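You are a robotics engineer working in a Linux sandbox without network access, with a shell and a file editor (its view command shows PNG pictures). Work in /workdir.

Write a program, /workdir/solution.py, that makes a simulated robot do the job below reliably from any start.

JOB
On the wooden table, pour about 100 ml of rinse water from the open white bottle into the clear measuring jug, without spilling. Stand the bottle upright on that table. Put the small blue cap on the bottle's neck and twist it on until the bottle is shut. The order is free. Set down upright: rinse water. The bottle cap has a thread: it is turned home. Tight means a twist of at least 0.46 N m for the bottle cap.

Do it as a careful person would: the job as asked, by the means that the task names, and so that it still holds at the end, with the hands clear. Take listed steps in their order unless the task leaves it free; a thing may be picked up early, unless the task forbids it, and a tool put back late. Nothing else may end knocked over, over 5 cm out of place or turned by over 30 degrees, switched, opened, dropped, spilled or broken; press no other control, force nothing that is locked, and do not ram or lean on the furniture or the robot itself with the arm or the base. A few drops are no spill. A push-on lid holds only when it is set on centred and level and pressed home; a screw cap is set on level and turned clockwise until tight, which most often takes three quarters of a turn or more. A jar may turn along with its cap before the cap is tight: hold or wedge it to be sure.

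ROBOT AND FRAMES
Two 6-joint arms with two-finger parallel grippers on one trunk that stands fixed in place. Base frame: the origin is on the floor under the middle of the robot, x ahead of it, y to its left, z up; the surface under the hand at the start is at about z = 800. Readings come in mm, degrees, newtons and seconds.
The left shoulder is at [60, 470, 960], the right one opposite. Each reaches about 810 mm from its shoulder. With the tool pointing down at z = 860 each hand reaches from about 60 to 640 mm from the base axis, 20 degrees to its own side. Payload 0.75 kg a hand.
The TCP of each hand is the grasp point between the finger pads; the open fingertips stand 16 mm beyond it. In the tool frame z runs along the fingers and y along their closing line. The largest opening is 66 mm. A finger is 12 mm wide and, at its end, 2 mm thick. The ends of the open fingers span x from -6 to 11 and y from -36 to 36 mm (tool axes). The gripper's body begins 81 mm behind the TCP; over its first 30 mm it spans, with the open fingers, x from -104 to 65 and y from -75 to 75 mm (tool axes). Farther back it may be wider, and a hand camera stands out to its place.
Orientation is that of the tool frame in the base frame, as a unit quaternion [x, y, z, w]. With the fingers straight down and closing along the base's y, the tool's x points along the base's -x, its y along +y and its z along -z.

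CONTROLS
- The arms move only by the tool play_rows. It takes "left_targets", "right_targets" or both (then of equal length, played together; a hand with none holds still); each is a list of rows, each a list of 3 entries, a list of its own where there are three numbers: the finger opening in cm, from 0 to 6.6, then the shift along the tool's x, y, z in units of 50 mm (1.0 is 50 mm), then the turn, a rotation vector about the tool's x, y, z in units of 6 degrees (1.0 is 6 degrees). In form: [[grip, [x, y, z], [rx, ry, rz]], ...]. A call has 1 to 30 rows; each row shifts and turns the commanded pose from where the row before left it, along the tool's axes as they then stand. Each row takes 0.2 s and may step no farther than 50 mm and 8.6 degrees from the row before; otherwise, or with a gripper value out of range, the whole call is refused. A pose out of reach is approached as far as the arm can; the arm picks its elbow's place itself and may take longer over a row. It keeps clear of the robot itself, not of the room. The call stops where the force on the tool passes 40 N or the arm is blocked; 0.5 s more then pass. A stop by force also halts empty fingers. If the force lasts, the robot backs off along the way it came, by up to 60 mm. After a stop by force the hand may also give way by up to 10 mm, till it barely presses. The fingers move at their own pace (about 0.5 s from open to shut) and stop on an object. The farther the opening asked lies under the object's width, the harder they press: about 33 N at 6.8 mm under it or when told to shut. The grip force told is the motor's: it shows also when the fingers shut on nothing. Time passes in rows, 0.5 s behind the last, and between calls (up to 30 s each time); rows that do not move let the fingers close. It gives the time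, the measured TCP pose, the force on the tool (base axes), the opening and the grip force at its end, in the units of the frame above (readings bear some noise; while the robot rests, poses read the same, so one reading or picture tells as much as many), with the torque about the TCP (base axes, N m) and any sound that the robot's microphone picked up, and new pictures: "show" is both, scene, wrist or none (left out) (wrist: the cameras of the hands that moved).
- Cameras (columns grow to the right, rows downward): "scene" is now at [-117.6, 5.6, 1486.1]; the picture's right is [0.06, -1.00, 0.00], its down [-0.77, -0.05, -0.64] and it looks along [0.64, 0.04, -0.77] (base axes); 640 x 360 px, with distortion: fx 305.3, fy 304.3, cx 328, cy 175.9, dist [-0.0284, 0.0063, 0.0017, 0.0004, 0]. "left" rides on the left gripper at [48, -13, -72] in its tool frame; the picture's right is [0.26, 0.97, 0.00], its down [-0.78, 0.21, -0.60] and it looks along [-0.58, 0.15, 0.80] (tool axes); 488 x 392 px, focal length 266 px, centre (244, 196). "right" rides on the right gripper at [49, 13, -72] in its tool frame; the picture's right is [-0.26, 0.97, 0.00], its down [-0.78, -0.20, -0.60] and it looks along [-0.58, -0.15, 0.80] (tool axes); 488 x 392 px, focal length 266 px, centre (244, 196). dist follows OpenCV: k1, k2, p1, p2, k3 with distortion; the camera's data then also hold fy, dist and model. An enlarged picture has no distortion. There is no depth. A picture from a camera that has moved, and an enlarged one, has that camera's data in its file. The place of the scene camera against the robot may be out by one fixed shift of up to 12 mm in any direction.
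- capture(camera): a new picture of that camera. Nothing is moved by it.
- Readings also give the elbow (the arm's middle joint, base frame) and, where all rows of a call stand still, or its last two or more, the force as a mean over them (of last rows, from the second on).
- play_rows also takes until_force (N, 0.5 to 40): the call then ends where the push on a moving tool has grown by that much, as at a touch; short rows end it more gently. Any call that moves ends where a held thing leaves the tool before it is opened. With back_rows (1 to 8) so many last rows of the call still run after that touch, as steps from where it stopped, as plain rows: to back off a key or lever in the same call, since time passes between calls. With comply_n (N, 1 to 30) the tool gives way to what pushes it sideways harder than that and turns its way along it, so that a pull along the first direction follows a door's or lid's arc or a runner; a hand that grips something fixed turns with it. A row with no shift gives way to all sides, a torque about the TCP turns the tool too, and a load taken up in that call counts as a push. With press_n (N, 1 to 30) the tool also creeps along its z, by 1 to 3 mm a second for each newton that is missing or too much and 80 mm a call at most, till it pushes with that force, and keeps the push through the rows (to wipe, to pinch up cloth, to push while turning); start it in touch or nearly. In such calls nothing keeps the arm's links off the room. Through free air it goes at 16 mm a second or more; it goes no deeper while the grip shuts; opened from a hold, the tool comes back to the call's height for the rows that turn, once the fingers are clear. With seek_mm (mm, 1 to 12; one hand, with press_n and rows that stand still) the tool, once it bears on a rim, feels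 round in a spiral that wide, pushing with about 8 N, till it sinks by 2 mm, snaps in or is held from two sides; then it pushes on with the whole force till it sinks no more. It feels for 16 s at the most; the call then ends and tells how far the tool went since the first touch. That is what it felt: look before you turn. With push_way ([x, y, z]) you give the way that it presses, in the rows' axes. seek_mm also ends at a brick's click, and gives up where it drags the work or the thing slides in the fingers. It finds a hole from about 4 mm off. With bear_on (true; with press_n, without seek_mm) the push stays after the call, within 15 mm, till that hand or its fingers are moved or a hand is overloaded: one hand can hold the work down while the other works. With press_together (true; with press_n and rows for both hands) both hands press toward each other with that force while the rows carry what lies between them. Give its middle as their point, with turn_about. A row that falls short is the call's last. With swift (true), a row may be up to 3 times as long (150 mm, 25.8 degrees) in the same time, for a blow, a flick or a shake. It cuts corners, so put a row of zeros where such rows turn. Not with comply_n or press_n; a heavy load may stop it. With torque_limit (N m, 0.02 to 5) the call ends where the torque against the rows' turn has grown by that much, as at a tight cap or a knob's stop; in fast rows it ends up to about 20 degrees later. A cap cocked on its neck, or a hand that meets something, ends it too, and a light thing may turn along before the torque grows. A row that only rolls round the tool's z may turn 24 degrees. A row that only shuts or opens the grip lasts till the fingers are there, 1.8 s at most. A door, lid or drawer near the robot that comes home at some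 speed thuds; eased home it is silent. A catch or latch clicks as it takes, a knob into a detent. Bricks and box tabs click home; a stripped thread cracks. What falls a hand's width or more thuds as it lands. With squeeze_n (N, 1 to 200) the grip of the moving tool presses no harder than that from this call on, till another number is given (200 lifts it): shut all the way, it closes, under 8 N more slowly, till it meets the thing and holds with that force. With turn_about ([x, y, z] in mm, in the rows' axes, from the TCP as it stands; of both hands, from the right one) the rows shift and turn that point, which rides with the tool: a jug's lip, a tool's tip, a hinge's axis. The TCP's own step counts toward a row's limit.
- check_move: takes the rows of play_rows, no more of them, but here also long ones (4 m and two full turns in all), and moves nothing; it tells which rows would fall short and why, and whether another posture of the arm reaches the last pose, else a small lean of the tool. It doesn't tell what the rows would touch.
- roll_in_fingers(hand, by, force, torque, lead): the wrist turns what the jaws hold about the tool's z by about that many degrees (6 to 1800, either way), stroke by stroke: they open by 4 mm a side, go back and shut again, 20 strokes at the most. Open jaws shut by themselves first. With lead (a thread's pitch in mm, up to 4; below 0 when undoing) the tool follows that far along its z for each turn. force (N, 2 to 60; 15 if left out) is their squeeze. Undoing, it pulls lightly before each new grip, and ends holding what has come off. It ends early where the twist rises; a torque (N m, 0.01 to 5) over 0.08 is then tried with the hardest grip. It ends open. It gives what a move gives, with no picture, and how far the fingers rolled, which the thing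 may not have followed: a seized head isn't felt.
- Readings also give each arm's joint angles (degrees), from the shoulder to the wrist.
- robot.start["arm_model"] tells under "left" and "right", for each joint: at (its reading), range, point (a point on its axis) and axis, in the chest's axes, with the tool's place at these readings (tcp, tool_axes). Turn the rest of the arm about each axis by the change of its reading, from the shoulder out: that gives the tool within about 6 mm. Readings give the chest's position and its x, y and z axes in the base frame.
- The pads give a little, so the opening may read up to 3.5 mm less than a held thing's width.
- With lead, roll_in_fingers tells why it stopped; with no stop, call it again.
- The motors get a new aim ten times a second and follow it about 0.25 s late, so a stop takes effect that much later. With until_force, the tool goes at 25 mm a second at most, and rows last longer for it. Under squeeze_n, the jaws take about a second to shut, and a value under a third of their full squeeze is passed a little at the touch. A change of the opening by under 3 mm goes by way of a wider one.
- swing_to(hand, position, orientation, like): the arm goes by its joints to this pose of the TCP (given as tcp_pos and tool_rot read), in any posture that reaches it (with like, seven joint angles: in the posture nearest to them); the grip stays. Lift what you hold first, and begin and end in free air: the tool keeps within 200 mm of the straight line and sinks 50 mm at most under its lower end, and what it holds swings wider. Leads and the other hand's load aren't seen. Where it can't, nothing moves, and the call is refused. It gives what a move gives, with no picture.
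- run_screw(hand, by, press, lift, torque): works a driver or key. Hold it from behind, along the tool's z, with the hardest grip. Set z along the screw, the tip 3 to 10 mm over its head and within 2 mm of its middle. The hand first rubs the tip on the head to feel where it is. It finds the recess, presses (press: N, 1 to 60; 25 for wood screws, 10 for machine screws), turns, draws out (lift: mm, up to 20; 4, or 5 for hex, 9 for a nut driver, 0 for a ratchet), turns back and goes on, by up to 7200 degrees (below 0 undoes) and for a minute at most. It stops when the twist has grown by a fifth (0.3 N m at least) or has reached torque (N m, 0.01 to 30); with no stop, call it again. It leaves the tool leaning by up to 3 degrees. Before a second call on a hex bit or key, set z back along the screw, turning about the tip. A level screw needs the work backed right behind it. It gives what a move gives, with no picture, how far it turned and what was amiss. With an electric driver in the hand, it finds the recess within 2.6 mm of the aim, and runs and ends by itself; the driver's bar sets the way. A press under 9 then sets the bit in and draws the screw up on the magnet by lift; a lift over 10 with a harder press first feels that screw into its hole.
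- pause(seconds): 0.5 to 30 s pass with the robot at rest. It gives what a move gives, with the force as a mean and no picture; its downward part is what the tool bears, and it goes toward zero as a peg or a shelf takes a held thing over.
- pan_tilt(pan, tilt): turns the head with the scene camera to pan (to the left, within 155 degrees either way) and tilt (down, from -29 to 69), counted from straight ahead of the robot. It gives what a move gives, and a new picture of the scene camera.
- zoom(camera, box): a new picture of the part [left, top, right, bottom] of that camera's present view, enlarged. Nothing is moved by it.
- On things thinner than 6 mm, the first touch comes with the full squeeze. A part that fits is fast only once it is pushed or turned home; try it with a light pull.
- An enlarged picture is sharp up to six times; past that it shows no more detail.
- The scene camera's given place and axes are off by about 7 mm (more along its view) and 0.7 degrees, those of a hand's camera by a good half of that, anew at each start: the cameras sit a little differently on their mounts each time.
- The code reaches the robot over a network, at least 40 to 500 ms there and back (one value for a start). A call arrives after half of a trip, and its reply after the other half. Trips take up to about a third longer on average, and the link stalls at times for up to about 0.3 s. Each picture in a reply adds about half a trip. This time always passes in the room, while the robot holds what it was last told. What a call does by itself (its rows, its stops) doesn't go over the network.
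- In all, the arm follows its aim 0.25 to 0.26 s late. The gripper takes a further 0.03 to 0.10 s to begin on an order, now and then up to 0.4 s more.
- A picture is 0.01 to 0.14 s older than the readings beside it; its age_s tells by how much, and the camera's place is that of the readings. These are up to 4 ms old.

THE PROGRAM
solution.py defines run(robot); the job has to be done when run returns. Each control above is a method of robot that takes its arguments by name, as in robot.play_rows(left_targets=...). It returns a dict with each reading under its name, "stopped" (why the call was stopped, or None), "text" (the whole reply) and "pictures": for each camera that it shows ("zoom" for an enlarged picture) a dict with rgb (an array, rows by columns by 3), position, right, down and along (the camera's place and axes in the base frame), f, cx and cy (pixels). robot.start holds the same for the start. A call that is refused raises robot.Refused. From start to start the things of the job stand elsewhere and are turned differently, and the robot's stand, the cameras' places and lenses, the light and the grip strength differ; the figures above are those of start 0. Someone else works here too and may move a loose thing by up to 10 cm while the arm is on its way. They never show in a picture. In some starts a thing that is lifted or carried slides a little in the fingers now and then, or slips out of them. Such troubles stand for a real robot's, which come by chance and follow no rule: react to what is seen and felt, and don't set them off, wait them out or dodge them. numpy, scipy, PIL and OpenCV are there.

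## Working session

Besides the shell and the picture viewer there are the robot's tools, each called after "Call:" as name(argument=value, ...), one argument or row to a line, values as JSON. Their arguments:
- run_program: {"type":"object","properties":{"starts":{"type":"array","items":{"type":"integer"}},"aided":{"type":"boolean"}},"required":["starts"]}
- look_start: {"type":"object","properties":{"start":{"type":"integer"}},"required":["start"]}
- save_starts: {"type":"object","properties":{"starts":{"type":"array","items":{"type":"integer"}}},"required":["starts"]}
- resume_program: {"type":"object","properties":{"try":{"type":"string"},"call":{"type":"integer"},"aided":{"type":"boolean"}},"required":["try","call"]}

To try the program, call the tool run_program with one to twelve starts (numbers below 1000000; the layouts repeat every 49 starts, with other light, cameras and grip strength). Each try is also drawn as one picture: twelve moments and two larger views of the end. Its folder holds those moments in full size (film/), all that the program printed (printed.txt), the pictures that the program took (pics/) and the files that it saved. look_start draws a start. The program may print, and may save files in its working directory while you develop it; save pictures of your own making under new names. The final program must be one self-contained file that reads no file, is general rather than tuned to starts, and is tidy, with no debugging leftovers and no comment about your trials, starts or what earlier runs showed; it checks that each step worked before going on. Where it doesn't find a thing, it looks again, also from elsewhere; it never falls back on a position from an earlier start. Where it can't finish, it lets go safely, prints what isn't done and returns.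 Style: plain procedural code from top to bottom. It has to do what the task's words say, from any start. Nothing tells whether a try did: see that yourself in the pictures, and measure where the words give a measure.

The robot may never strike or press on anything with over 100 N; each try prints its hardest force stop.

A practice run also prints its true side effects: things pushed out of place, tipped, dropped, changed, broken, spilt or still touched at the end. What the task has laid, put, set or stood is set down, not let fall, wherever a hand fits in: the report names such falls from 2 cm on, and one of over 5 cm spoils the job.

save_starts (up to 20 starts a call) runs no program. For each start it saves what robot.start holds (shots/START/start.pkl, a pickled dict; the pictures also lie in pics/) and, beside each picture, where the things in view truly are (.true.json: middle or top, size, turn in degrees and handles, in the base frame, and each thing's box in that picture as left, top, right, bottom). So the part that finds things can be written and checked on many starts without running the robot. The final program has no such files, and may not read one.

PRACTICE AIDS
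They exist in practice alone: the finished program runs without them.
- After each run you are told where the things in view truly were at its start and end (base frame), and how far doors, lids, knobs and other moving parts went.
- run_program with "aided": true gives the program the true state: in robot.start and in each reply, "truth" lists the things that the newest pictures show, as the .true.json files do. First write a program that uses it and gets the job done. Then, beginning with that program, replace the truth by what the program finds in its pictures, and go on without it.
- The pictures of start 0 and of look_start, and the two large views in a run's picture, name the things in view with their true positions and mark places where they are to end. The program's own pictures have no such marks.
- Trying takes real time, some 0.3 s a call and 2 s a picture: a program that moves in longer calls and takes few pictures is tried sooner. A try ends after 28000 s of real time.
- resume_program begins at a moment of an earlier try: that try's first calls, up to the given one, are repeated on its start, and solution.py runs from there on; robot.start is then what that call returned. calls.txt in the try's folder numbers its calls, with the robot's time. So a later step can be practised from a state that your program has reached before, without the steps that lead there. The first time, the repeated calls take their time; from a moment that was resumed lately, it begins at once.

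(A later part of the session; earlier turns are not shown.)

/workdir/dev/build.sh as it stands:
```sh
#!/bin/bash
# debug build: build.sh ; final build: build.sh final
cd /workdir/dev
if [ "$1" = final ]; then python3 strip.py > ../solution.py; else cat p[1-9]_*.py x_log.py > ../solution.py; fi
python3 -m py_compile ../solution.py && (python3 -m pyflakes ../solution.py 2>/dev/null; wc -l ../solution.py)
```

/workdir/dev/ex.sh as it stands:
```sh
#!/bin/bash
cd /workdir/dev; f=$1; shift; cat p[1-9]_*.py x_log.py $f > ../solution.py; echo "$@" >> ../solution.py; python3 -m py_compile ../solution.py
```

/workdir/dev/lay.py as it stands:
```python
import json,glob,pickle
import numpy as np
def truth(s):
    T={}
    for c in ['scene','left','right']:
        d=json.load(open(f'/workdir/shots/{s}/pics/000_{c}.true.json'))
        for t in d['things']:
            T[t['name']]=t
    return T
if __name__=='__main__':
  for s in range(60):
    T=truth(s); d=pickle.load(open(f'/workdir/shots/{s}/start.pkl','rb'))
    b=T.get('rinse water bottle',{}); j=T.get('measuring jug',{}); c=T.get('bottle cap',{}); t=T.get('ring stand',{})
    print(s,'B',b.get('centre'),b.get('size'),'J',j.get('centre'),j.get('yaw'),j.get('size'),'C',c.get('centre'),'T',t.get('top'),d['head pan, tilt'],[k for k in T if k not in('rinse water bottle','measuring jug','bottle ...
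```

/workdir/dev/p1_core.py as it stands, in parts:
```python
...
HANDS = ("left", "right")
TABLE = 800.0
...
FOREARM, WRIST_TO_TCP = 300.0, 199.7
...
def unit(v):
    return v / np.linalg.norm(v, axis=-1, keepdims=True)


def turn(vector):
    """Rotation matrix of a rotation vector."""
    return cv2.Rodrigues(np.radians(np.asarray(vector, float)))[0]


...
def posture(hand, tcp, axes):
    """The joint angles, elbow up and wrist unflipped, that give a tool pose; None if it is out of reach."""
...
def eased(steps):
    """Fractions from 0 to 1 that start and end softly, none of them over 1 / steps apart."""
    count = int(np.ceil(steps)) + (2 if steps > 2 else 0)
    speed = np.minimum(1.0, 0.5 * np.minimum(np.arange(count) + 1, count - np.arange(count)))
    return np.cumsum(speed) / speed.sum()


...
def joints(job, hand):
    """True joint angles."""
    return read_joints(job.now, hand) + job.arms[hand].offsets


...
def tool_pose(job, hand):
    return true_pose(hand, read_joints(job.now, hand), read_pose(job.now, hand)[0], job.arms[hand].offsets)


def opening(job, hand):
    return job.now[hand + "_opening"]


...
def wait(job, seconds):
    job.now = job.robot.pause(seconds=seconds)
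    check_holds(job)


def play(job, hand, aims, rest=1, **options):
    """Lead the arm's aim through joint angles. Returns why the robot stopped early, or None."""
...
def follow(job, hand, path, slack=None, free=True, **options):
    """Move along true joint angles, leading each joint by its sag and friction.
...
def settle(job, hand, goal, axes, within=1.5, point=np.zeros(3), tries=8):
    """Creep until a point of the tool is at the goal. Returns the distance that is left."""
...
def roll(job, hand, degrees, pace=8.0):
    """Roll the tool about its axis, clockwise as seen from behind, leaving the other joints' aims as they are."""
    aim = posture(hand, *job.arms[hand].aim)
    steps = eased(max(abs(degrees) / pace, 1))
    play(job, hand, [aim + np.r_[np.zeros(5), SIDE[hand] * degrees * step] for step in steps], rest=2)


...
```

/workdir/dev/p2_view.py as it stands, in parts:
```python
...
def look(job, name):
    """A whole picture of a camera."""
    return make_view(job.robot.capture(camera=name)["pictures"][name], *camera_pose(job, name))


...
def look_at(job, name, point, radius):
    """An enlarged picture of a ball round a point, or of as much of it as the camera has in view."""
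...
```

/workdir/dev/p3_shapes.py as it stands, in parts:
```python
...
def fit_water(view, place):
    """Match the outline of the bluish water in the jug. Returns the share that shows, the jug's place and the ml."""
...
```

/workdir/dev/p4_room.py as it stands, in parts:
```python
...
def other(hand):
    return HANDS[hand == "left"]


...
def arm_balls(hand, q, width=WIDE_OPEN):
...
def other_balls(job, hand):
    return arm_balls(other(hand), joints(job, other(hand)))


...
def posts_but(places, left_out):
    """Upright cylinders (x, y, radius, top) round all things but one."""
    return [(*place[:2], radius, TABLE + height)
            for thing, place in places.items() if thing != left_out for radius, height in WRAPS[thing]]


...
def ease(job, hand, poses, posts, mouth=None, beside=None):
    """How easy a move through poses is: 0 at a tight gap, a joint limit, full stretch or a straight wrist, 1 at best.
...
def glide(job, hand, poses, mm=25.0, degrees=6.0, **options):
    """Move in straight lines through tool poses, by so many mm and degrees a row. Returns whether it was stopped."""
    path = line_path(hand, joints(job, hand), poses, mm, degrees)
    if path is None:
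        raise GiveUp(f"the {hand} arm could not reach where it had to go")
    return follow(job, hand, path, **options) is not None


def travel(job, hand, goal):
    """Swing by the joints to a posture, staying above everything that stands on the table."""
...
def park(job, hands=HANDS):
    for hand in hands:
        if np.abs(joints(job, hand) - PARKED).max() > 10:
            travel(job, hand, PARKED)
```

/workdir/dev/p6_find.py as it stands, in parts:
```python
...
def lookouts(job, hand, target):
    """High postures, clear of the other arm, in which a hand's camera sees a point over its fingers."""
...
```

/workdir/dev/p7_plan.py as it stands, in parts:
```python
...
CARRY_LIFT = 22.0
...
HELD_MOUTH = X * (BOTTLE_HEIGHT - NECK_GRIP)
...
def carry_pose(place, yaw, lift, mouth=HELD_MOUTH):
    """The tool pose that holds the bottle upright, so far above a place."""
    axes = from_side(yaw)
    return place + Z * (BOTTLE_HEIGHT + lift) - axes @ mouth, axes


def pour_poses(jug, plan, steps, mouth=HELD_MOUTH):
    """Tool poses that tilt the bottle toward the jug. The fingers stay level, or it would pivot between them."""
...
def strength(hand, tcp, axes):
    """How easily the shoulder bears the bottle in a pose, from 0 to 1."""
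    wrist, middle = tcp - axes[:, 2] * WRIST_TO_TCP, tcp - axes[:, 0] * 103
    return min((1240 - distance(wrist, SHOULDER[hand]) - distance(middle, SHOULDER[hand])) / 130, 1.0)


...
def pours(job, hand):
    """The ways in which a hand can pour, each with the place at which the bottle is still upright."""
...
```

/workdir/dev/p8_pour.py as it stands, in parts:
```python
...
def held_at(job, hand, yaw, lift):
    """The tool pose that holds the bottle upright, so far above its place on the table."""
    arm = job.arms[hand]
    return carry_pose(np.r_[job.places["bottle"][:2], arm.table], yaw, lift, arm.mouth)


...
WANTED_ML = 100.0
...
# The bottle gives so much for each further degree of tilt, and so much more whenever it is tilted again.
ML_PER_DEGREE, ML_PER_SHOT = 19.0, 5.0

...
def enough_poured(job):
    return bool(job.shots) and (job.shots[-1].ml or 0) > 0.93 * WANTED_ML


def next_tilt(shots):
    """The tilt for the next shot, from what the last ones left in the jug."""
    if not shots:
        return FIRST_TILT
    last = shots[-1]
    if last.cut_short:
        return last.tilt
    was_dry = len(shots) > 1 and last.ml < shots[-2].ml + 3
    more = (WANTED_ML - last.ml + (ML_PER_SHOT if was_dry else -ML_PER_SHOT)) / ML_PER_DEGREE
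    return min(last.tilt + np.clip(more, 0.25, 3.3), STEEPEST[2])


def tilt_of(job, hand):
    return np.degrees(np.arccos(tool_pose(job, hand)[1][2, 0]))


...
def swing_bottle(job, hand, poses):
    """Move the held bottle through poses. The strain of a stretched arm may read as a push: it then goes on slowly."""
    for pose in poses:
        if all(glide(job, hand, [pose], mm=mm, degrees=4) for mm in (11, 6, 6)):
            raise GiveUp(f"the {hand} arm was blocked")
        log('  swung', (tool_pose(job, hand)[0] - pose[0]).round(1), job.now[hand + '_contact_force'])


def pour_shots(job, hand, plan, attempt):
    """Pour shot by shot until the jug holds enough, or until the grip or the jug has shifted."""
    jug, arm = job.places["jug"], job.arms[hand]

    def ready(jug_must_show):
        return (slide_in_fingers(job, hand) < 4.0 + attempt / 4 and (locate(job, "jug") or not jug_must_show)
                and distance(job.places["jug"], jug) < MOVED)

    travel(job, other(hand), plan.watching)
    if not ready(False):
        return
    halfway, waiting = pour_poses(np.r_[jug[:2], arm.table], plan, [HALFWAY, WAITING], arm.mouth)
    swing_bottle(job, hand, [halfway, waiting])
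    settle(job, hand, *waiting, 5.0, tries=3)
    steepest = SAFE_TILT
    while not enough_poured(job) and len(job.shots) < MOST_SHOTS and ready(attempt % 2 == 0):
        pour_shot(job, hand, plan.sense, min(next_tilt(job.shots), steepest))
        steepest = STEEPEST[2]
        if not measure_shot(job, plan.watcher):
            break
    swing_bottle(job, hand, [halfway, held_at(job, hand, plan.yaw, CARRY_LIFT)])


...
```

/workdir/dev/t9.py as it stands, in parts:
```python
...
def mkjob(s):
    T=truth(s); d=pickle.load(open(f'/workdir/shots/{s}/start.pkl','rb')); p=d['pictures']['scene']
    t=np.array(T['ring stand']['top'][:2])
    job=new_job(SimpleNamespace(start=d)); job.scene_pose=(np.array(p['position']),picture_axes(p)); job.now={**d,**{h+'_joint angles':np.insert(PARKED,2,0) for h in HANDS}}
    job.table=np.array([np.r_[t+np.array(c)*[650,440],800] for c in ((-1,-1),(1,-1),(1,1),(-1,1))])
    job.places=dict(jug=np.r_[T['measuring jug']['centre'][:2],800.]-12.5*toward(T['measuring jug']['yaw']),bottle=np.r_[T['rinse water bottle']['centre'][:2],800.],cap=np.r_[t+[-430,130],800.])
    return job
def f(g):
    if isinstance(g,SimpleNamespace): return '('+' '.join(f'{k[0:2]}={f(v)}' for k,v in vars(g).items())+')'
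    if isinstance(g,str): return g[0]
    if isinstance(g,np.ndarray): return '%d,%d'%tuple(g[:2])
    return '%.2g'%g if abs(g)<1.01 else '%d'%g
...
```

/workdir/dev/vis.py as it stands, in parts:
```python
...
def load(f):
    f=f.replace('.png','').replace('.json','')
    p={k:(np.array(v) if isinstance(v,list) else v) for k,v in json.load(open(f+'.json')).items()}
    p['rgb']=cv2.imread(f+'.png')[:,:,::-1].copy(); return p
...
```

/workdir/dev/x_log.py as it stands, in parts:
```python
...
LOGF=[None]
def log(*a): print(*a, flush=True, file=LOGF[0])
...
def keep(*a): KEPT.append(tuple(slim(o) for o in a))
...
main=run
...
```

```bash
cd /workdir && cut -c1-200 $(ls -d runs/* | tail -1)/printed.txt
```

```text
    stopped True [ 21.5  49.3  64.9  99.6  50.3 131.3] [-16.3, -6.3, 0.5] [ 68.1 -23.4 -67.7]
    stopped False [ 26.3  34.5  80.9 110.4  49.3 103.7] [22.3, 9.7, -10.7] [ 6.4 -2.2  8.4]
out 0 strength 0.41
    stopped False [ 26.9  34.2  82.8 111.1  49.3  99.9] [22.5, 10.3, -10.2] [-0.8  0.3 -0.2]
    stopped False [ 20.   46.9  57.9  97.5  51.9 143.6] [-28.2, -9.0, -3.6] [-2.9  0.3  5.5]
  swivel 25 False strength 0.93 [ 20.   47.6  57.1  89.7  75.4 121.9] [-3.5, 0.6, -4.2] [-117.   26.  243.] 46
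    stopped False [ 30.   34.5  91.8 119.1  50.6  45.2] [19.3, 9.1, -13.6] [-0.7 -0.5 -6.7]
out 0 strength 0.41
    stopped False [ 26.7  34.1  82.3 109.8  49.7  99.8] [-2.1, -1.2, -8.2] [-1.3  0.1  2. ]
    stopped False [ 20.   47.3  57.6  97.6  51.7 143.8] [-27.8, -9.2, -3.2] [-0.9 -0.   2.7]
  swivel 35 False strength 1.0 [ 19.9  47.4  57.6  88.1  85.5 120.9] [-1.7, 1.2, -4.1] [-153.   21.  245.] 44
    stopped False [ 30.1  34.6  91.4 118.7  50.6  45.6] [19.3, 9.4, -13.3] [-1.2  1.4 -6.4]
out 15 strength 0.18
    stopped False [ 26.8  36.2  77.7 108.4  48.5 102.1] [-17.8, -8.9, -3.0] [-2.5 -0.3  7.1]
    stopped False [ 20.3  51.9  50.1  95.1  50.9 147.7] [-29.9, -9.3, -3.3] [-0.5  0.8 -3.9]
  swivel 35 False strength 0.98 [ 20.2  51.9  49.9  87.3  85.5 124.9] [3.1, 2.3, -6.5] [-153.   21.  239.] 45
    stopped False [ 30.   36.9  86.9 117.1  49.4  47.6] [21.2, 10.3, -12.7] [-0.3  0.4 -6. ]
out 30 strength -0.05
    stopped False [ 27.   38.9  73.1 107.1  47.3 104.2] [-20.7, -10.2, -2.2] [-2.7 -0.8  5.6]
    stopped False [ 20.5  56.9  40.2  91.3  50.2 154.1] [-32.9, -11.1, -3.6] [-0.3  0.9 -2.8]
  swivel 35 False strength 0.75 [ 20.5  57.   40.5  87.1  84.6 129.2] [19.5, 7.6, -4.8] [-151.   21.  237.] 45
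    stopped True [ 20.7  55.6  43.8  86.3  82.8 124. ] [-31.4, -10.6, -4.0] [ -1.6 -35.4  32.8]
    stopped True [ 21.1  55.4  47.8  85.4  80.9 119. ] [-24.4, -8.7, -4.5] [ -2.5 -32.9   7.9]
    stopped True [ 21.3  55.3  50.6  85.1  79.4 114.6] [-26.9, -10.0, -2.1] [ -3.4 -31.2  -8.1]
    stopped True [ 21.7  54.5  54.2  84.8  77.  109.7] [-25.0, -9.5, -2.1] [ -5.2 -29.2 -23.6]
    stopped False [ 29.9  39.2  82.  114.6  48.8  51.3] [22.3, 10.3, -12.6] [-1.5 -0.  -3.9]
cpu 1 wall 197 calls 28
```

```bash
cd /workdir && python3 - <<'EOF'
import re
p='dev/p8_pour.py'; s=open(p).read()
s=s.replace('''ML_PER_DEGREE, ML_PER_SHOT = 19.0, 5.0''','''ML_PER_DEGREE, ML_PER_SHOT = 14.5, 7.0''')
s=s.replace('''(job.shots[-1].ml or 0) > 0.93 * WANTED_ML''','''(job.shots[-1].ml or 0) > 0.94 * WANTED_ML''')
s=s.replace('''    more = (WANTED_ML - last.ml + (ML_PER_SHOT if was_dry else -ML_PER_SHOT)) / ML_PER_DEGREE
    return min(last.tilt + np.clip(more, 0.25, 3.3), STEEPEST[2])
''','''    more = (WANTED_ML - last.ml - ML_PER_SHOT) / ML_PER_DEGREE
    return min(last.tilt + np.clip(more, 0.5 if was_dry else 0.1, 3.8), STEEPEST[2])
''')
s=s.replace('''for mm in (11, 6, 6)):''','''for mm in (11, 6, 3, 3, 3, 3)):''')
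s=s.replace('''def pour_shots(job, hand, plan, attempt):''','''def draw_back(job, hand, plan, halfway):
    """Bring the tilted bottle back from the jug to its place, upright.

    The shoulder of a stretched arm cannot lift it. There the wrist alone swivels it closer first.
    """
    tcp, axes = tool_pose(job, hand)
    wrist, upright = tcp - axes[:, 2] * WRIST_TO_TCP, held_at(job, hand, plan.yaw, CARRY_LIFT)
    turns = [turn(Z * -plan.sense * 33 * t) @ axes @ turn(Z * plan.sense * 27 * t) for t in eased(9)]
    swivel = [(wrist + turned[:, 2] * WRIST_TO_TCP, turned) for turned in turns]
    log('  draw back', round(strength(hand, tcp, axes), 2), ease(job, hand, swivel[4:] + [upright], posts_but(job.places, "bottle"), job.arms[hand].mouth, other_balls(job, hand)))
    if strength(hand, tcp, axes) < 0.9 and ease(job, hand, swivel[4:] + [upright], posts_but(job.places, "bottle"),
                                                job.arms[hand].mouth, other_balls(job, hand)) > 0:
        follow(job, hand, [joints(job, hand)] + [posture(hand, *pose) for pose in swivel])
    else:
        swing_bottle(job, hand, [halfway])
    swing_bottle(job, hand, [upright])


def pour_shots(job, hand, plan, attempt):''')
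s=s.replace('''    swing_bottle(job, hand, [halfway, held_at(job, hand, plan.yaw, CARRY_LIFT)])
''','''    draw_back(job, hand, plan, halfway)
''')
s=s.replace("settle(job, hand, *waiting, 5.0, tries=3)","settle(job, hand, *waiting, 7.0, tries=3)")
open(p,'w').write(s)
EOF
cat dev/t9.py; cat dev/v.py; dev/build.sh
```

```text
from v import *
from lay import truth
import pickle
def mkjob(s):
    T=truth(s); d=pickle.load(open(f'/workdir/shots/{s}/start.pkl','rb')); p=d['pictures']['scene']
    t=np.array(T['ring stand']['top'][:2])
    job=new_job(SimpleNamespace(start=d)); job.scene_pose=(np.array(p['position']),picture_axes(p)); job.now={**d,**{h+'_joint angles':np.insert(PARKED,2,0) for h in HANDS}}
    job.table=np.array([np.r_[t+np.array(c)*[650,440],800] for c in ((-1,-1),(1,-1),(1,1),(-1,1))])
    job.places=dict(jug=np.r_[T['measuring jug']['centre'][:2],800.]-12.5*toward(T['measuring jug']['yaw']),bottle=np.r_[T['rinse water bottle']['centre'][:2],800.],cap=np.r_[t+[-430,130],800.])
    return job
def f(g):
    if isinstance(g,SimpleNamespace): return '('+' '.join(f'{k[0:2]}={f(v)}' for k,v in vars(g).items())+')'
    if isinstance(g,str): return g[0]
    if isinstance(g,np.ndarray): return '%d,%d'%tuple(g[:2])
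    return '%.2g'%g if abs(g)<1.01 else '%d'%g
if __name__=='__main__':
  for s in map(int,sys.argv[1:]) if len(sys.argv)>1 else range(49):
    try: job=mkjob(s)
    except KeyError as e: print(s,'missing',e); continue
    t0=time.process_time(); out=[]
    for n in range(3):
        ways={hand:pours(job,hand) for hand in HANDS}
        def plan_from(place):
            return easiest(best_carry(job, hand, side_grips(job, hand, place), ways[hand]) for hand in HANDS if ways[hand])
        plan=plan_from(job.places['bottle']); top=easiest(w for h in HANDS for w in ways[h])
        if plan.ease>0.3*top.ease: break
        mv = plan_move(job, {hand: side_grips(job, hand, job.places["bottle"]) for hand in HANDS}, lambda place: plan_from(place).ease/top.ease)
        out.append('MOVE %.2f'%mv.ease+(' %s %s'%(mv.hand[0],f(mv.end.place)) if mv.ease else ''))
        if mv.ease<=0: break
        job.places['bottle']=mv.end.place
    if plan.ease<=0: print(s,out,'FAIL',f(top)); continue
    out.append('pour %.2f/%.2f %s grip %.2f str %.2f/%.2f'%(plan.ease,top.ease,plan.hand[0],plan.grip.ease,strength(plan.hand,*carry_pose(plan.grip.place,plan.grip.yaw,0)),min(strength(plan.hand,*p) for p in pour_poses(job.places['jug'],plan.end,POUR_WAY))))
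    job.places['bottle']=plan.end.place
    mv=plan_move(job,{plan.hand:[SimpleNamespace(ease=1,place=plan.end.place,yaw=plan.end.yaw)]},lambda place: plan_capping(job,place).ease)
    out.append('stand %.2f %s'%(mv.ease,f(mv.end.place) if mv.ease else ''))
    if mv.ease>0: job.places['bottle']=mv.end.place
    c=plan_capping(job,job.places['bottle'])
    out.append('cap %.2f %s reach %s'%(c.ease,c.grip.hand[0] if c.ease else '-',[f(easiest(cap_grips(job,h,{'cap':job.places['cap']})).ease) for h in HANDS]))
    print(s,' | '.join(out),'cpu',round(time.process_time()-t0),flush=True)
import pickle,json,sys,time,glob,os
import numpy as np
for _f in sorted(glob.glob('/workdir/dev/p[0-9]_*.py'))+['/workdir/dev/x_log.py']: exec(compile(open(_f).read(),_f,'exec'))
def V(p):
    if 'jpg' in p: p['rgb']=cv2.imdecode(p['jpg'],-1)
    return make_view(p,np.array(p['position']),p['axes'] if 'axes' in p else picture_axes(p))
def kept(run):
    if not run.startswith('/'): run=sorted(glob.glob('/workdir/runs/%s*'%run))[0]
    return [tuple(V(o) if isinstance(o,dict) and o.get('view') else o for o in k) for k in pickle.load(open(run+'/log.pkl','rb'))]
def dots(im,view,P,col=(0,255,0),s=1,rad=1):
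    for u in project(view,P).reshape(-1,2):
        if np.abs(u).max()<5000: cv2.circle(im,(int((u[0]*s-.5)*16),int((u[1]*s-.5)*16)),int(rad*16),col,-1,cv2.LINE_AA,4)
def big(view,s=2): return cv2.resize(view.rgb,None,fx=s,fy=s,interpolation=cv2.INTER_CUBIC)
def save(ims,name='/workdir/dev/m.png',cols=3):
    w=max(i.shape[1] for i in ims);h=max(i.shape[0] for i in ims);rows=(len(ims)+cols-1)//cols
    W=np.zeros((h*rows,w*min(cols,len(ims)),3),np.uint8)
    for k,i in enumerate(ims): W[k//cols*h:k//cols*h+i.shape[0],k%cols*w:k%cols*w+i.shape[1]]=i if i.ndim==3 else i[...,None]
    cv2.imwrite(name,W[:,:,::-1])
1801 ../solution.py
```

```bash
cd /workdir/dev && cat > t53.py <<'EOF'
from t9 import *
import v
v.log=lambda *a:None
for s in range(49):
    try: job=mkjob(s)
    except KeyError as e: print(s,'missing',e); continue
    out=[]
    for hand in HANDS:
        for plan in pours(job,hand)[:3]:
            jug=job.places['jug']
            tcp,axes=pour_poses(jug,plan,[WAITING])[0]
            st=strength(hand,tcp,axes)
            if st<0.9:
                wrist=tcp-axes[:,2]*WRIST_TO_TCP; upright=carry_pose(plan.place,plan.yaw,CARRY_LIFT)
                turns = [turn(Z * -plan.sense * 33 * t) @ axes @ turn(Z * plan.sense * 27 * t) for t in eased(9)]
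                sw = [(wrist + a[:, 2] * WRIST_TO_TCP, a) for a in turns]
                P=posts_but(job.places,'bottle'); B=arm_balls(other(hand),plan.watching)
                out.append('%s%d/%d e%.2f st%.2f>%.2f sw%.2f,%.2f'%(hand[0],plan.yaw,plan.sense,plan.ease,st,strength(hand,*sw[-1]),ease(job,hand,sw[4:]+[upright],P,HELD_MOUTH,B),ease(job,hand,sw,P,HELD_MOUTH,B)))
    if out: print(s,f(job.places['jug']),' | '.join(out),flush=True)
EOF
timeout 570 python3 t53.py
```

```text
0 717,-156 r-14/1 e0.35 st0.24>1.00 sw0.76,0.76 | r65/-1 e0.35 st0.24>1.00 sw0.76,0.76 | r-4/1 e0.33 st0.23>0.92 sw1.00,0.98
1 696,-205 r62/-1 e0.98 st0.84>1.00 sw1.00,0.98 | r52/-1 e0.95 st0.82>1.00 sw1.00,0.98 | r72/-1 e0.85 st0.79>1.00 sw0.92,0.92
2 415,-143 l-19/-1 e0.75 st0.53>1.00 sw0.99,0.98 | l-29/-1 e0.73 st0.51>1.00 sw1.00,0.98 | l-9/-1 e0.68 st0.48>1.00 sw0.66,0.66
9 439,-134 l-17/-1 e0.65 st0.45>1.00 sw0.93,0.93 | l-27/-1 e0.62 st0.44>1.00 sw1.00,0.98 | l-7/-1 e0.55 st0.40>1.00 sw0.59,0.59
17 407,-182 l-21/-1 e0.10 st0.07>0.82 sw0.60,0.60 | l-31/-1 e0.07 st0.05>0.75 sw0.86,0.86
20 504,-121 l-13/-1 e0.09 st0.07>0.82 sw0.59,0.59 | l-23/-1 e0.07 st0.05>0.75 sw0.86,0.86
21 479,-129 l-15/-1 e0.27 st0.19>0.94 sw0.71,0.71 | l-95/1 e0.27 st0.19>0.94 sw0.71,0.71 | l-25/-1 e0.24 st0.17>0.86 sw0.95,0.95
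22 572,-38 l-4/-1 e0.48 st0.34>1.00 sw0.84,0.84 | l-74/1 e0.46 st0.32>1.00 sw1.00,0.98 | l-14/-1 e0.46 st0.32>1.00 sw1.00,0.98
23 560,-72 l-7/-1 e0.14 st0.10>0.85 sw0.62,0.62 | l-87/1 e0.14 st0.10>0.85 sw0.62,0.62 | l-17/-1 e0.11 st0.08>0.78 sw0.88,0.88
26 412,-145 l-20/-1 e0.74 st0.52>1.00 sw0.98,0.98 | l-30/-1 e0.72 st0.51>1.00 sw1.00,0.98 | l-10/-1 e0.68 st0.47>1.00 sw0.65,0.65
28 734,-217 r60/-1 e0.53 st0.37>1.00 sw0.86,0.86 | r50/-1 e0.50 st0.35>1.00 sw1.00,0.98 | r40/-1 e0.38 st0.27>0.88 sw0.41,0.75
30 691,-124 r68/-1 e0.52 st0.36>1.00 sw0.86,0.86 | r58/-1 e0.49 st0.35>1.00 sw1.00,0.98 | r48/-1 e0.30 st0.26>0.87 sw0.41,0.75
34 690,138 l12/-1 e0.69 st0.49>1.00 sw0.96,0.96 | l-67/1 e0.69 st0.49>1.00 sw0.96,0.96 | l-57/1 e0.67 st0.47>1.00 sw1.00,0.98
36 698,-146 r66/-1 e0.61 st0.43>1.00 sw0.91,0.91 | r56/-1 e0.58 st0.41>1.00 sw1.00,0.98 | r76/-1 e0.45 st0.38>1.00 sw0.56,0.56
40 337,-192 l-47/-1 e0.33 st0.29>0.90 sw0.41,0.76 | l-37/-1 e0.29 st0.37>1.00 sw1.00,0.98 | l-27/-1 e0.17 st0.39>1.00 sw0.88,0.88
41 431,-139 l-18/-1 e0.66 st0.46>1.00 sw0.94,0.94 | l-28/-1 e0.64 st0.45>1.00 sw1.00,0.98 | l-8/-1 e0.58 st0.41>1.00 sw0.60,0.60
43 434,-101 l-6/-1 e0.87 st0.88>1.00 sw0.99,0.98
44 398,-166 l-21/-1 e0.50 st0.35>1.00 sw0.85,0.85 | l-31/-1 e0.48 st0.33>1.00 sw1.00,0.98 | l-41/-1 e0.36 st0.25>0.86 sw0.42,0.75
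46 421,-143 l-19/-1 e0.70 st0.49>1.00 sw0.96,0.96 | l-29/-1 e0.67 st0.47>1.00 sw1.00,0.98 | l-109/1 e0.63 st0.44>1.00 sw0.62,0.62
47 343,-165 l-25/-1 e0.96 st0.73>1.00 sw1.00,0.98 | l-35/-1 e0.95 st0.71>1.00 sw1.00,0.98 | l-15/-1 e0.83 st0.68>1.00 sw0.84,0.84
```

```bash
cd /workdir && cat > dev/e27.py <<'EOF'


class Stop(Exception): pass
def stand_for_capping(job, hand, held):
    jug=job.places['jug']
    vw=look_at(job,'scene',jug+Z*10,65); keep('x','scene',vw,jug); print('RESULT',MODE[0],[(round(s.tilt,1),round(s.ml)) for s in job.shots],held.watcher,'scene',[np.round(x,2) for x in fit_water(vw,jug)])
    if MODE[0]=='pour':
        h=other(hand); L=lookouts(job,h,jug)
        for q in L[::max(1,len(L)//3)][:3]:
            travel(job,h,q); play(job,h,[],rest=2); vw=look_at(job,h,jug+Z*10,65); keep('x',h,vw,jug); print(h,[np.round(x,2) for x in fit_water(vw,jug)])
        park(job,[h])
    tcp,axes=tool_pose(job,hand)
    glide(job,hand,[(np.r_[tcp[:2],TABLE+340]+unit(held.place-jug)*20,axes)],mm=10)
    print('z',tool_pose(job,hand)[0])
    roll(job,hand,held.sense*150); print('tilt',tilt_of(job,hand))
    wait(job,4); roll(job,hand,held.sense*25); wait(job,3); print('tilt',tilt_of(job,hand),opening(job,hand))
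    keep('y',look(job,'scene'))
    raise Stop
MODE=['pour']
def experiment(robot):
    LOGF[0]=open('log.txt','w')
    for n in REF:
        d=pickle.load(open(f'/workdir/shots/{n}/start.pkl','rb'))
        if np.abs(np.array(d['left_tcp_pos'])-robot.start['left_tcp_pos']).max()<.3 and np.abs(np.array(d['right_tcp_pos'])-robot.start['right_tcp_pos']).max()<.3: MODE[0]='ref'
    if MODE[0]=='ref':
        def pour_shots(job,hand,plan,attempt): job.shots.append(SimpleNamespace(tilt=0,ml=100))
        globals()['pour_shots']=pour_shots
    try: main(robot)
    except Stop: pass
EOF
dev/ex.sh e27.py "REF=[6,8,11]"
```

```text
(no output)
```

Call:
run_program(
  starts=[6,8,11,15,22,25,26,16,29,32,13,9],
  aided=true,
)

```text
start 6: the program ran to its end; ended at 192 s after 101 calls; force stops 0; side effects: water bottle tipped; spilled 187 ml or g; water bottle is still touched; something was spilt; picture: runs/052_start6/film.png
truly, at the start (base frame, mm): rinse water bottle middle [614.0, -35.0, 894.0], turned 1.0 degrees; measuring jug middle [531.0, -245.0, 872.0], turned -158.0 degrees; ring stand top [950.0, 50.0, 800.0], turned -90.0 degrees; bottle cap middle [520.0, 180.0, 808.0], turned -90.0 degrees
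truly, at the end (base frame, mm): rinse water bottle middle [549.0, -140.0, 1143.0], turned -3.0 degrees; measuring jug middle [531.0, -245.0, 872.0], turned -158.0 degrees; ring stand top [950.0, 50.0, 800.0], turned -90.0 degrees; bottle cap middle [520.0, 180.0, 808.0], turned -90.0 degrees
RESULT ref [(0, 100)] left scene [0.0, array([ 561.42, -237.05,  800.  ]), -75.45]
z [ 557.27666358  -57.67316007 1136.95591648]
tilt 87.09195083332783
tilt 89.28006703076191 29.4
cpu 30 wall 400 calls 101

start 8: the program ran to its end; ended at 278 s after 159 calls; force stops 0; side effects: water bottle tipped; spilled 245 ml or g; water bottle is still touched; something was spilt; picture: runs/052_start8/film.png
truly, at the start (base frame, mm): rinse water bottle middle [481.0, -25.0, 894.0], turned -162.0 degrees; measuring jug middle [511.0, -248.0, 872.0], turned -121.0 degrees; ring stand top [950.0, 50.0, 800.0], turned -90.0 degrees; bottle cap middle [520.0, 180.0, 808.0], turned -90.0 degrees
truly, at the end (base frame, mm): rinse water bottle middle [522.0, -137.0, 1145.0], turned 179.0 degrees; measuring jug middle [511.0, -248.0, 872.0], turned -121.0 degrees; ring stand top [950.0, 50.0, 800.0], turned -90.0 degrees; bottle cap middle [520.0, 180.0, 808.0], turned -90.0 degrees
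RESULT ref [(0, 100)] left scene [0.21, array([ 517.21, -233.76,  800.  ]), 10.85]
z [ 524.74193962  -56.436365   1137.28181254]
tilt 89.81869092460799
tilt 91.95085113638213 29.4
cpu 39 wall 502 calls 159

start 11: the program ran to its end; ended at 191 s after 103 calls; force stops 0; side effects: water bottle tipped; spilled 375 ml or g; water bottle is still touched; something was spilt; picture: runs/052_start11/film.png
truly, at the start (base frame, mm): rinse water bottle middle [544.0, 67.0, 894.0], turned -163.0 degrees; measuring jug middle [621.0, -202.0, 872.0], turned -16.0 degrees; ring stand top [950.0, 50.0, 800.0], turned -90.0 degrees
truly, at the end (base frame, mm): rinse water bottle middle [576.0, -103.0, 1168.0], turned -161.0 degrees; measuring jug middle [621.0, -202.0, 872.0], turned -16.0 degrees; ring stand top [950.0, 50.0, 800.0], turned -90.0 degrees; bottle cap middle [520.0, 180.0, 808.0], turned -90.0 degrees
RESULT ref [(0, 100)] left scene [0.0, array([ 605.6 , -205.67,  800.  ]), 77.18]
z [ 555.67711493  -36.20423857 1136.11048106]
tilt 100.3224314418801
tilt 102.9000536792979 29.8
cpu 31 wall 344 calls 103

start 15: the program ran to its end; ended at 261 s after 137 calls; force stops 0; side effects: water bottle tipped; spilled 307 ml or g; water bottle is still touched; something was spilt; picture: runs/052_start15/film.png
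truly, at the start (base frame, mm): rinse water bottle middle [453.0, 149.0, 894.0], turned -51.0 degrees; measuring jug middle [384.0, -107.0, 872.0], turned 149.0 degrees; ring stand top [850.0, 150.0, 800.0], turned -90.0 degrees; bottle cap middle [420.0, 280.0, 808.0], turned -90.0 degrees
truly, at the end (base frame, mm): rinse water bottle middle [452.0, 49.0, 1225.0], turned 14.0 degrees; measuring jug middle [384.0, -107.0, 872.0], turned 149.0 degrees; ring stand top [850.0, 150.0, 800.0], turned -90.0 degrees; bottle cap middle [420.0, 280.0, 808.0], turned -90.0 degrees
RESULT pour [(81.5, 42), (85.0, 102)] right scene [0.89, array([ 396.11, -118.53,  800.  ]), 96.35]
right [0.97, array([ 396.39, -119.51,  800.  ]), 103.23]
right [0.93, array([ 396.26, -119.55,  800.  ]), 102.36]
right [0.97, array([ 396.88, -119.47,  800.  ]), 102.7]
z [ 455.99493606   50.43163222 1129.86895882]
tilt 147.93944634349836
tilt 173.4112551319315 29.1
cpu 33 wall 622 calls 137

start 22: the program ran to its end; ended at 297 s after 135 calls; force stops 0; side effects: water bottle tipped; spilled 310 ml or g; water bottle is still touched; something was spilt; picture: runs/052_start22/film.png
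truly, at the start (base frame, mm): rinse water bottle middle [458.0, 121.0, 894.0], turned 20.0 degrees; measuring jug middle [585.0, -40.0, 872.0], turned -9.0 degrees; ring stand top [1000.0, 100.0, 800.0], turned -90.0 degrees; bottle cap middle [570.0, 230.0, 808.0], turned -90.0 degrees
truly, at the end (base frame, mm): rinse water bottle middle [590.0, 141.0, 1234.0], turned -28.0 degrees; measuring jug middle [585.0, -40.0, 872.0], turned -9.0 degrees; ring stand top [1000.0, 100.0, 800.0], turned -90.0 degrees; bottle cap middle [570.0, 230.0, 808.0], turned -90.0 degrees
RESULT pour [(82.0, 52), (85.0, 101)] right scene [0.86, array([574.72, -34.94, 800.  ]), 95.77]
right [0.96, array([573.82, -35.96, 800.  ]), 101.93]
right [0.89, array([574.9 , -33.17, 800.  ]), 100.86]
right [0.94, array([573.29, -35.75, 800.  ]), 102.12]
z [ 585.80962414  149.18859644 1137.40422697]
tilt 149.52147357654349
tilt 175.05220713077213 29.4
cpu 32 wall 669 calls 135

start 25: the program ran to its end; ended at 256 s after 138 calls; force stops 0; side effects: water bottle tipped; spilled 309 ml or g; water bottle is still touched; something was spilt; picture: runs/052_start25/film.png
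truly, at the start (base frame, mm): rinse water bottle middle [627.0, 181.0, 894.0], turned -39.0 degrees; measuring jug middle [474.0, -52.0, 872.0], turned -40.0 degrees; ring stand top [950.0, 100.0, 800.0], turned -90.0 degrees; bottle cap middle [520.0, 230.0, 808.0], turned -90.0 degrees
truly, at the end (base frame, mm): rinse water bottle middle [498.0, 127.0, 1224.0], turned 29.0 degrees; measuring jug middle [474.0, -52.0, 872.0], turned -40.0 degrees; ring stand top [950.0, 100.0, 800.0], turned -90.0 degrees; bottle cap middle [520.0, 228.0, 808.0], turned -90.0 degrees
RESULT pour [(81.5, 58), (84.4, 102)] right scene [0.91, array([463.7 , -41.46, 800.  ]), 96.63]
right [0.87, array([463.71, -41.99, 800.  ]), 103.25]
right [0.87, array([463.55, -41.52, 800.  ]), 100.79]
right [0.89, array([463.72, -41.99, 800.  ]), 102.59]
z [ 498.75872094  136.04894719 1130.43057174]
tilt 148.53877717551137
tilt 173.77885269705925 29.2
cpu 31 wall 624 calls 138

start 26: the program ran to its end; ended at 320 s after 154 calls; force stops 0; side effects: water bottle tipped; spilled 313 ml or g; water bottle is still touched; something was spilt; picture: runs/052_start26/film.png
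truly, at the start (base frame, mm): rinse water bottle middle [365.0, 137.0, 894.0], turned 49.0 degrees; measuring jug middle [424.0, -151.0, 872.0], turned -24.0 degrees; ring stand top [900.0, 50.0, 800.0], turned -90.0 degrees; bottle cap middle [470.0, 180.0, 808.0], turned -90.0 degrees
truly, at the end (base frame, mm): rinse water bottle middle [471.0, 15.0, 1231.0], turned -85.0 degrees; measuring jug middle [424.0, -151.0, 872.0], turned -24.0 degrees; ring stand top [900.0, 50.0, 800.0], turned -90.0 degrees; bottle cap middle [459.0, 182.0, 808.0], turned -94.0 degrees
RESULT pour [(81.6, 53), (84.5, 99)] right scene [0.92, array([ 413.88, -141.44,  800.  ]), 91.03]
right [0.94, array([ 415.81, -142.39,  800.  ]), 98.58]
right [0.71, array([ 416.48, -143.34,  800.  ]), 96.13]
z [ 474.35749146   26.78080192 1135.54153937]
tilt 148.9220326339116
tilt 174.57493589287753 29.2
cpu 32 wall 701 calls 154

start 16: the program ran to its end; ended at 390 s after 240 calls; force stops 0; side effects: water bottle tipped; spilled 298 ml or g; water bottle is still touched; something was spilt; picture: runs/052_start16/film.png
truly, at the start (base frame, mm): rinse water bottle middle [461.0, 34.0, 894.0], turned -180.0 degrees; measuring jug middle [608.0, -298.0, 872.0], turned -116.0 degrees; ring stand top [900.0, 50.0, 800.0], turned -90.0 degrees; bottle cap middle [470.0, 180.0, 808.0], turned -90.0 degrees
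truly, at the end (base frame, mm): rinse water bottle middle [454.0, -222.0, 1228.0], turned -43.0 degrees; measuring jug middle [608.0, -298.0, 872.0], turned -116.0 degrees; ring stand top [900.0, 50.0, 800.0], turned -90.0 degrees
RESULT pour [(81.4, 30), (83.2, 80), (84.7, 107)] left scene [0.41, array([ 586.67, -272.54,  800.  ]), 268.57]
left [0.96, array([ 613.86, -283.91,  800.  ]), 109.46]
z [ 446.87974527 -218.74926681 1137.17154584]
tilt 148.96597062720204
tilt 174.18842660081063 28.6
cpu 48 wall 833 calls 240

start 29: the program ran to its end; ended at 271 s after 140 calls; force stops 0; side effects: water bottle tipped; spilled 310 ml or g; water bottle is still touched; something was spilt; picture: runs/052_start29/film.png
truly, at the start (base frame, mm): rinse water bottle middle [466.0, -21.0, 894.0], turned 149.0 degrees; measuring jug middle [512.0, -192.0, 872.0], turned -62.0 degrees; ring stand top [1000.0, 50.0, 800.0], turned -90.0 degrees
truly, at the end (base frame, mm): rinse water bottle middle [464.0, -81.0, 1177.0], turned -134.0 degrees; measuring jug middle [512.0, -192.0, 872.0], turned -62.0 degrees; ring stand top [1000.0, 50.0, 800.0], turned -90.0 degrees; bottle cap middle [570.0, 180.0, 808.0], turned -90.0 degrees
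RESULT pour [(81.5, 48), (85.0, 99)] left scene [0.45, array([ 498.45, -176.57,  800.  ]), 89.13]
left [0.97, array([ 500.2 , -178.59,  800.  ]), 98.95]
left [0.46, array([ 500.91, -177.82,  800.  ]), 94.53]
left [0.0, array([ 498.5, -176.8,  800. ]), 77.18]
z [ 426.62538731   -8.51872443 1131.79916535]
tilt 110.78542610803977
tilt 113.43340223108085 28.6
cpu 34 wall 735 calls 140

start 32: the program ran to its end; ended at 395 s after 214 calls; force stops 0; side effects: water bottle tipped; spilled 278 ml or g; water bottle is still touched; something was spilt; picture: runs/052_start32/film.png
truly, at the start (base frame, mm): rinse water bottle middle [604.0, 103.0, 894.0], turned -164.0 degrees; measuring jug middle [588.0, -143.0, 872.0], turned -59.0 degrees; ring stand top [850.0, 150.0, 800.0], turned -90.0 degrees; bottle cap middle [420.0, 280.0, 808.0], turned -90.0 degrees
truly, at the end (base frame, mm): rinse water bottle middle [541.0, -36.0, 1158.0], turned -155.0 degrees; measuring jug middle [588.0, -143.0, 872.0], turned -59.0 degrees; ring stand top [850.0, 150.0, 800.0], turned -90.0 degrees; bottle cap middle [420.0, 280.0, 808.0], turned -90.0 degrees
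RESULT pour [(81.7, 52), (84.5, 99)] left scene [0.34, array([ 589.64, -132.54,  800.  ]), 31.88]
left [0.91, array([ 580.69, -128.39,  800.  ]), 96.11]
left [0.15, array([ 574.98, -129.94,  800.  ]), 80.33]
left [0.44, array([ 580.66, -128.88,  800.  ]), 95.46]
z [ 509.89763239   36.8164794  1129.1107989 ]
tilt 100.24337655207482
tilt 103.08883200031136 29.7
cpu 40 wall 738 calls 214

start 13: the program ran to its end; ended at 302 s after 141 calls; force stops 0; side effects: water bottle tipped; spilled 233 ml or g; water bottle is still touched; something was spilt; picture: runs/052_start13/film.png
truly, at the start (base frame, mm): rinse water bottle middle [482.0, -24.0, 894.0], turned 76.0 degrees; measuring jug middle [428.0, -195.0, 872.0], turned 154.0 degrees; ring stand top [900.0, 100.0, 800.0], turned -90.0 degrees; bottle cap middle [470.0, 230.0, 808.0], turned -90.0 degrees
truly, at the end (base frame, mm): rinse water bottle middle [448.0, -97.0, 1149.0], turned -28.0 degrees; measuring jug middle [428.0, -195.0, 872.0], turned 154.0 degrees; ring stand top [900.0, 100.0, 800.0], turned -90.0 degrees; bottle cap middle [470.0, 230.0, 808.0], turned -90.0 degrees
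RESULT pour [(81.6, 58), (83.9, 104)] left scene [0.55, array([ 435.84, -204.19,  800.  ]), 92.86]
left [0.29, array([ 433.11, -200.51,  800.  ]), 98.6]
left [0.69, array([ 430.26, -201.28,  800.  ]), 97.94]
left [0.49, array([ 434.79, -199.51,  800.  ]), 102.44]
z [ 449.82887421  -20.69878812 1129.72091792]
tilt 96.80182877592893
tilt 97.50590549734271 29.3
cpu 36 wall 712 calls 141

start 9: the program ran to its end; ended at 304 s after 142 calls; force stops 0; side effects: water bottle tipped; spilled 293 ml or g; water bottle is still touched; something was spilt; picture: runs/052_start9/film.png
truly, at the start (base frame, mm): rinse water bottle middle [454.0, 57.0, 894.0], turned -112.0 degrees; measuring jug middle [452.0, -138.0, 872.0], turned -15.0 degrees; ring stand top [900.0, 50.0, 800.0], turned -90.0 degrees; bottle cap middle [470.0, 180.0, 808.0], turned -90.0 degrees
truly, at the end (base frame, mm): rinse water bottle middle [398.0, -35.0, 1170.0], turned -178.0 degrees; measuring jug middle [452.0, -138.0, 872.0], turned -15.0 degrees; ring stand top [900.0, 50.0, 800.0], turned -90.0 degrees; bottle cap middle [470.0, 180.0, 808.0], turned -90.0 degrees
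RESULT pour [(81.7, 51), (85.0, 105)] left scene [0.73, array([ 440.61, -136.94,  800.  ]), 104.11]
left [0.88, array([ 443.67, -136.09,  800.  ]), 101.46]
left [0.31, array([ 440.13, -135.33,  800.  ]), 94.5]
left [0.13, array([ 444.96, -140.1 ,  800.  ]), 84.04]
z [ 374.37092956   35.19933326 1134.22104561]
tilt 106.98854666226771
tilt 108.65912490425191 29.1
cpu 35 wall 693 calls 142
```

```bash
cd /workdir; dev/ex.sh e27.py "REF=[15,22,25]"
```

```text
(no output)
```

Call:
run_program(
  starts=[15,22,25],
  aided=true,
)

```text
start 15: the program ran to its end; ended at 194 s after 97 calls; force stops 0; side effects: water bottle tipped; spilled 398 ml or g; water bottle is still touched; something was spilt; picture: runs/053_start15/film.png
truly, at the start (base frame, mm): rinse water bottle middle [453.0, 149.0, 894.0], turned -51.0 degrees; measuring jug middle [384.0, -107.0, 872.0], turned 149.0 degrees; ring stand top [850.0, 150.0, 800.0], turned -90.0 degrees; bottle cap middle [420.0, 280.0, 808.0], turned -90.0 degrees
truly, at the end (base frame, mm): rinse water bottle middle [452.0, 50.0, 1228.0], turned 13.0 degrees; measuring jug middle [384.0, -107.0, 872.0], turned 149.0 degrees; ring stand top [850.0, 150.0, 800.0], turned -90.0 degrees; bottle cap middle [420.0, 280.0, 808.0], turned -90.0 degrees
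RESULT ref [(0, 100)] right scene [0.41, array([ 397.55, -117.98,  800.  ]), 122.2]
z [ 456.36984746   50.2081189  1132.98615429]
tilt 149.79641023357934
tilt 175.00356349289214 29.5
cpu 33 wall 235 calls 97

start 22: the program ran to its end; ended at 202 s after 92 calls; force stops 0; side effects: water bottle tipped; spilled 399 ml or g; water bottle is still touched; something was spilt; picture: runs/053_start22/film.png
truly, at the start (base frame, mm): rinse water bottle middle [458.0, 121.0, 894.0], turned 20.0 degrees; measuring jug middle [585.0, -40.0, 872.0], turned -9.0 degrees; ring stand top [1000.0, 100.0, 800.0], turned -90.0 degrees; bottle cap middle [570.0, 230.0, 808.0], turned -90.0 degrees
truly, at the end (base frame, mm): rinse water bottle middle [582.0, 139.0, 1230.0], turned -24.0 degrees; measuring jug middle [585.0, -40.0, 872.0], turned -9.0 degrees; ring stand top [1000.0, 100.0, 800.0], turned -90.0 degrees; bottle cap middle [492.0, 208.0, 808.0], turned -43.0 degrees
RESULT ref [(0, 100)] right scene [0.38, array([573.83, -35.17, 800.  ]), 22.05]
z [ 589.65108799  143.52992741 1132.35727406]
tilt 149.5970680157886
tilt 174.94743087861576 29.5
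cpu 32 wall 235 calls 92

start 25: the program ran to its end; ended at 183 s after 91 calls; force stops 0; side effects: water bottle tipped; spilled 398 ml or g; water bottle is still touched; something was spilt; picture: runs/053_start25/film.png
truly, at the start (base frame, mm): rinse water bottle middle [627.0, 181.0, 894.0], turned -39.0 degrees; measuring jug middle [474.0, -52.0, 872.0], turned -40.0 degrees; ring stand top [950.0, 100.0, 800.0], turned -90.0 degrees; bottle cap middle [520.0, 230.0, 808.0], turned -90.0 degrees
truly, at the end (base frame, mm): rinse water bottle middle [496.0, 129.0, 1232.0], turned 31.0 degrees; measuring jug middle [474.0, -52.0, 872.0], turned -40.0 degrees; ring stand top [950.0, 100.0, 800.0], turned -90.0 degrees
RESULT ref [(0, 100)] right scene [0.44, array([462.78, -42.17, 800.  ]), 25.08]
z [ 497.16522052  133.93225087 1138.87729853]
tilt 150.02772047334335
tilt 175.5739800603144 29.3
cpu 31 wall 228 calls 91
```

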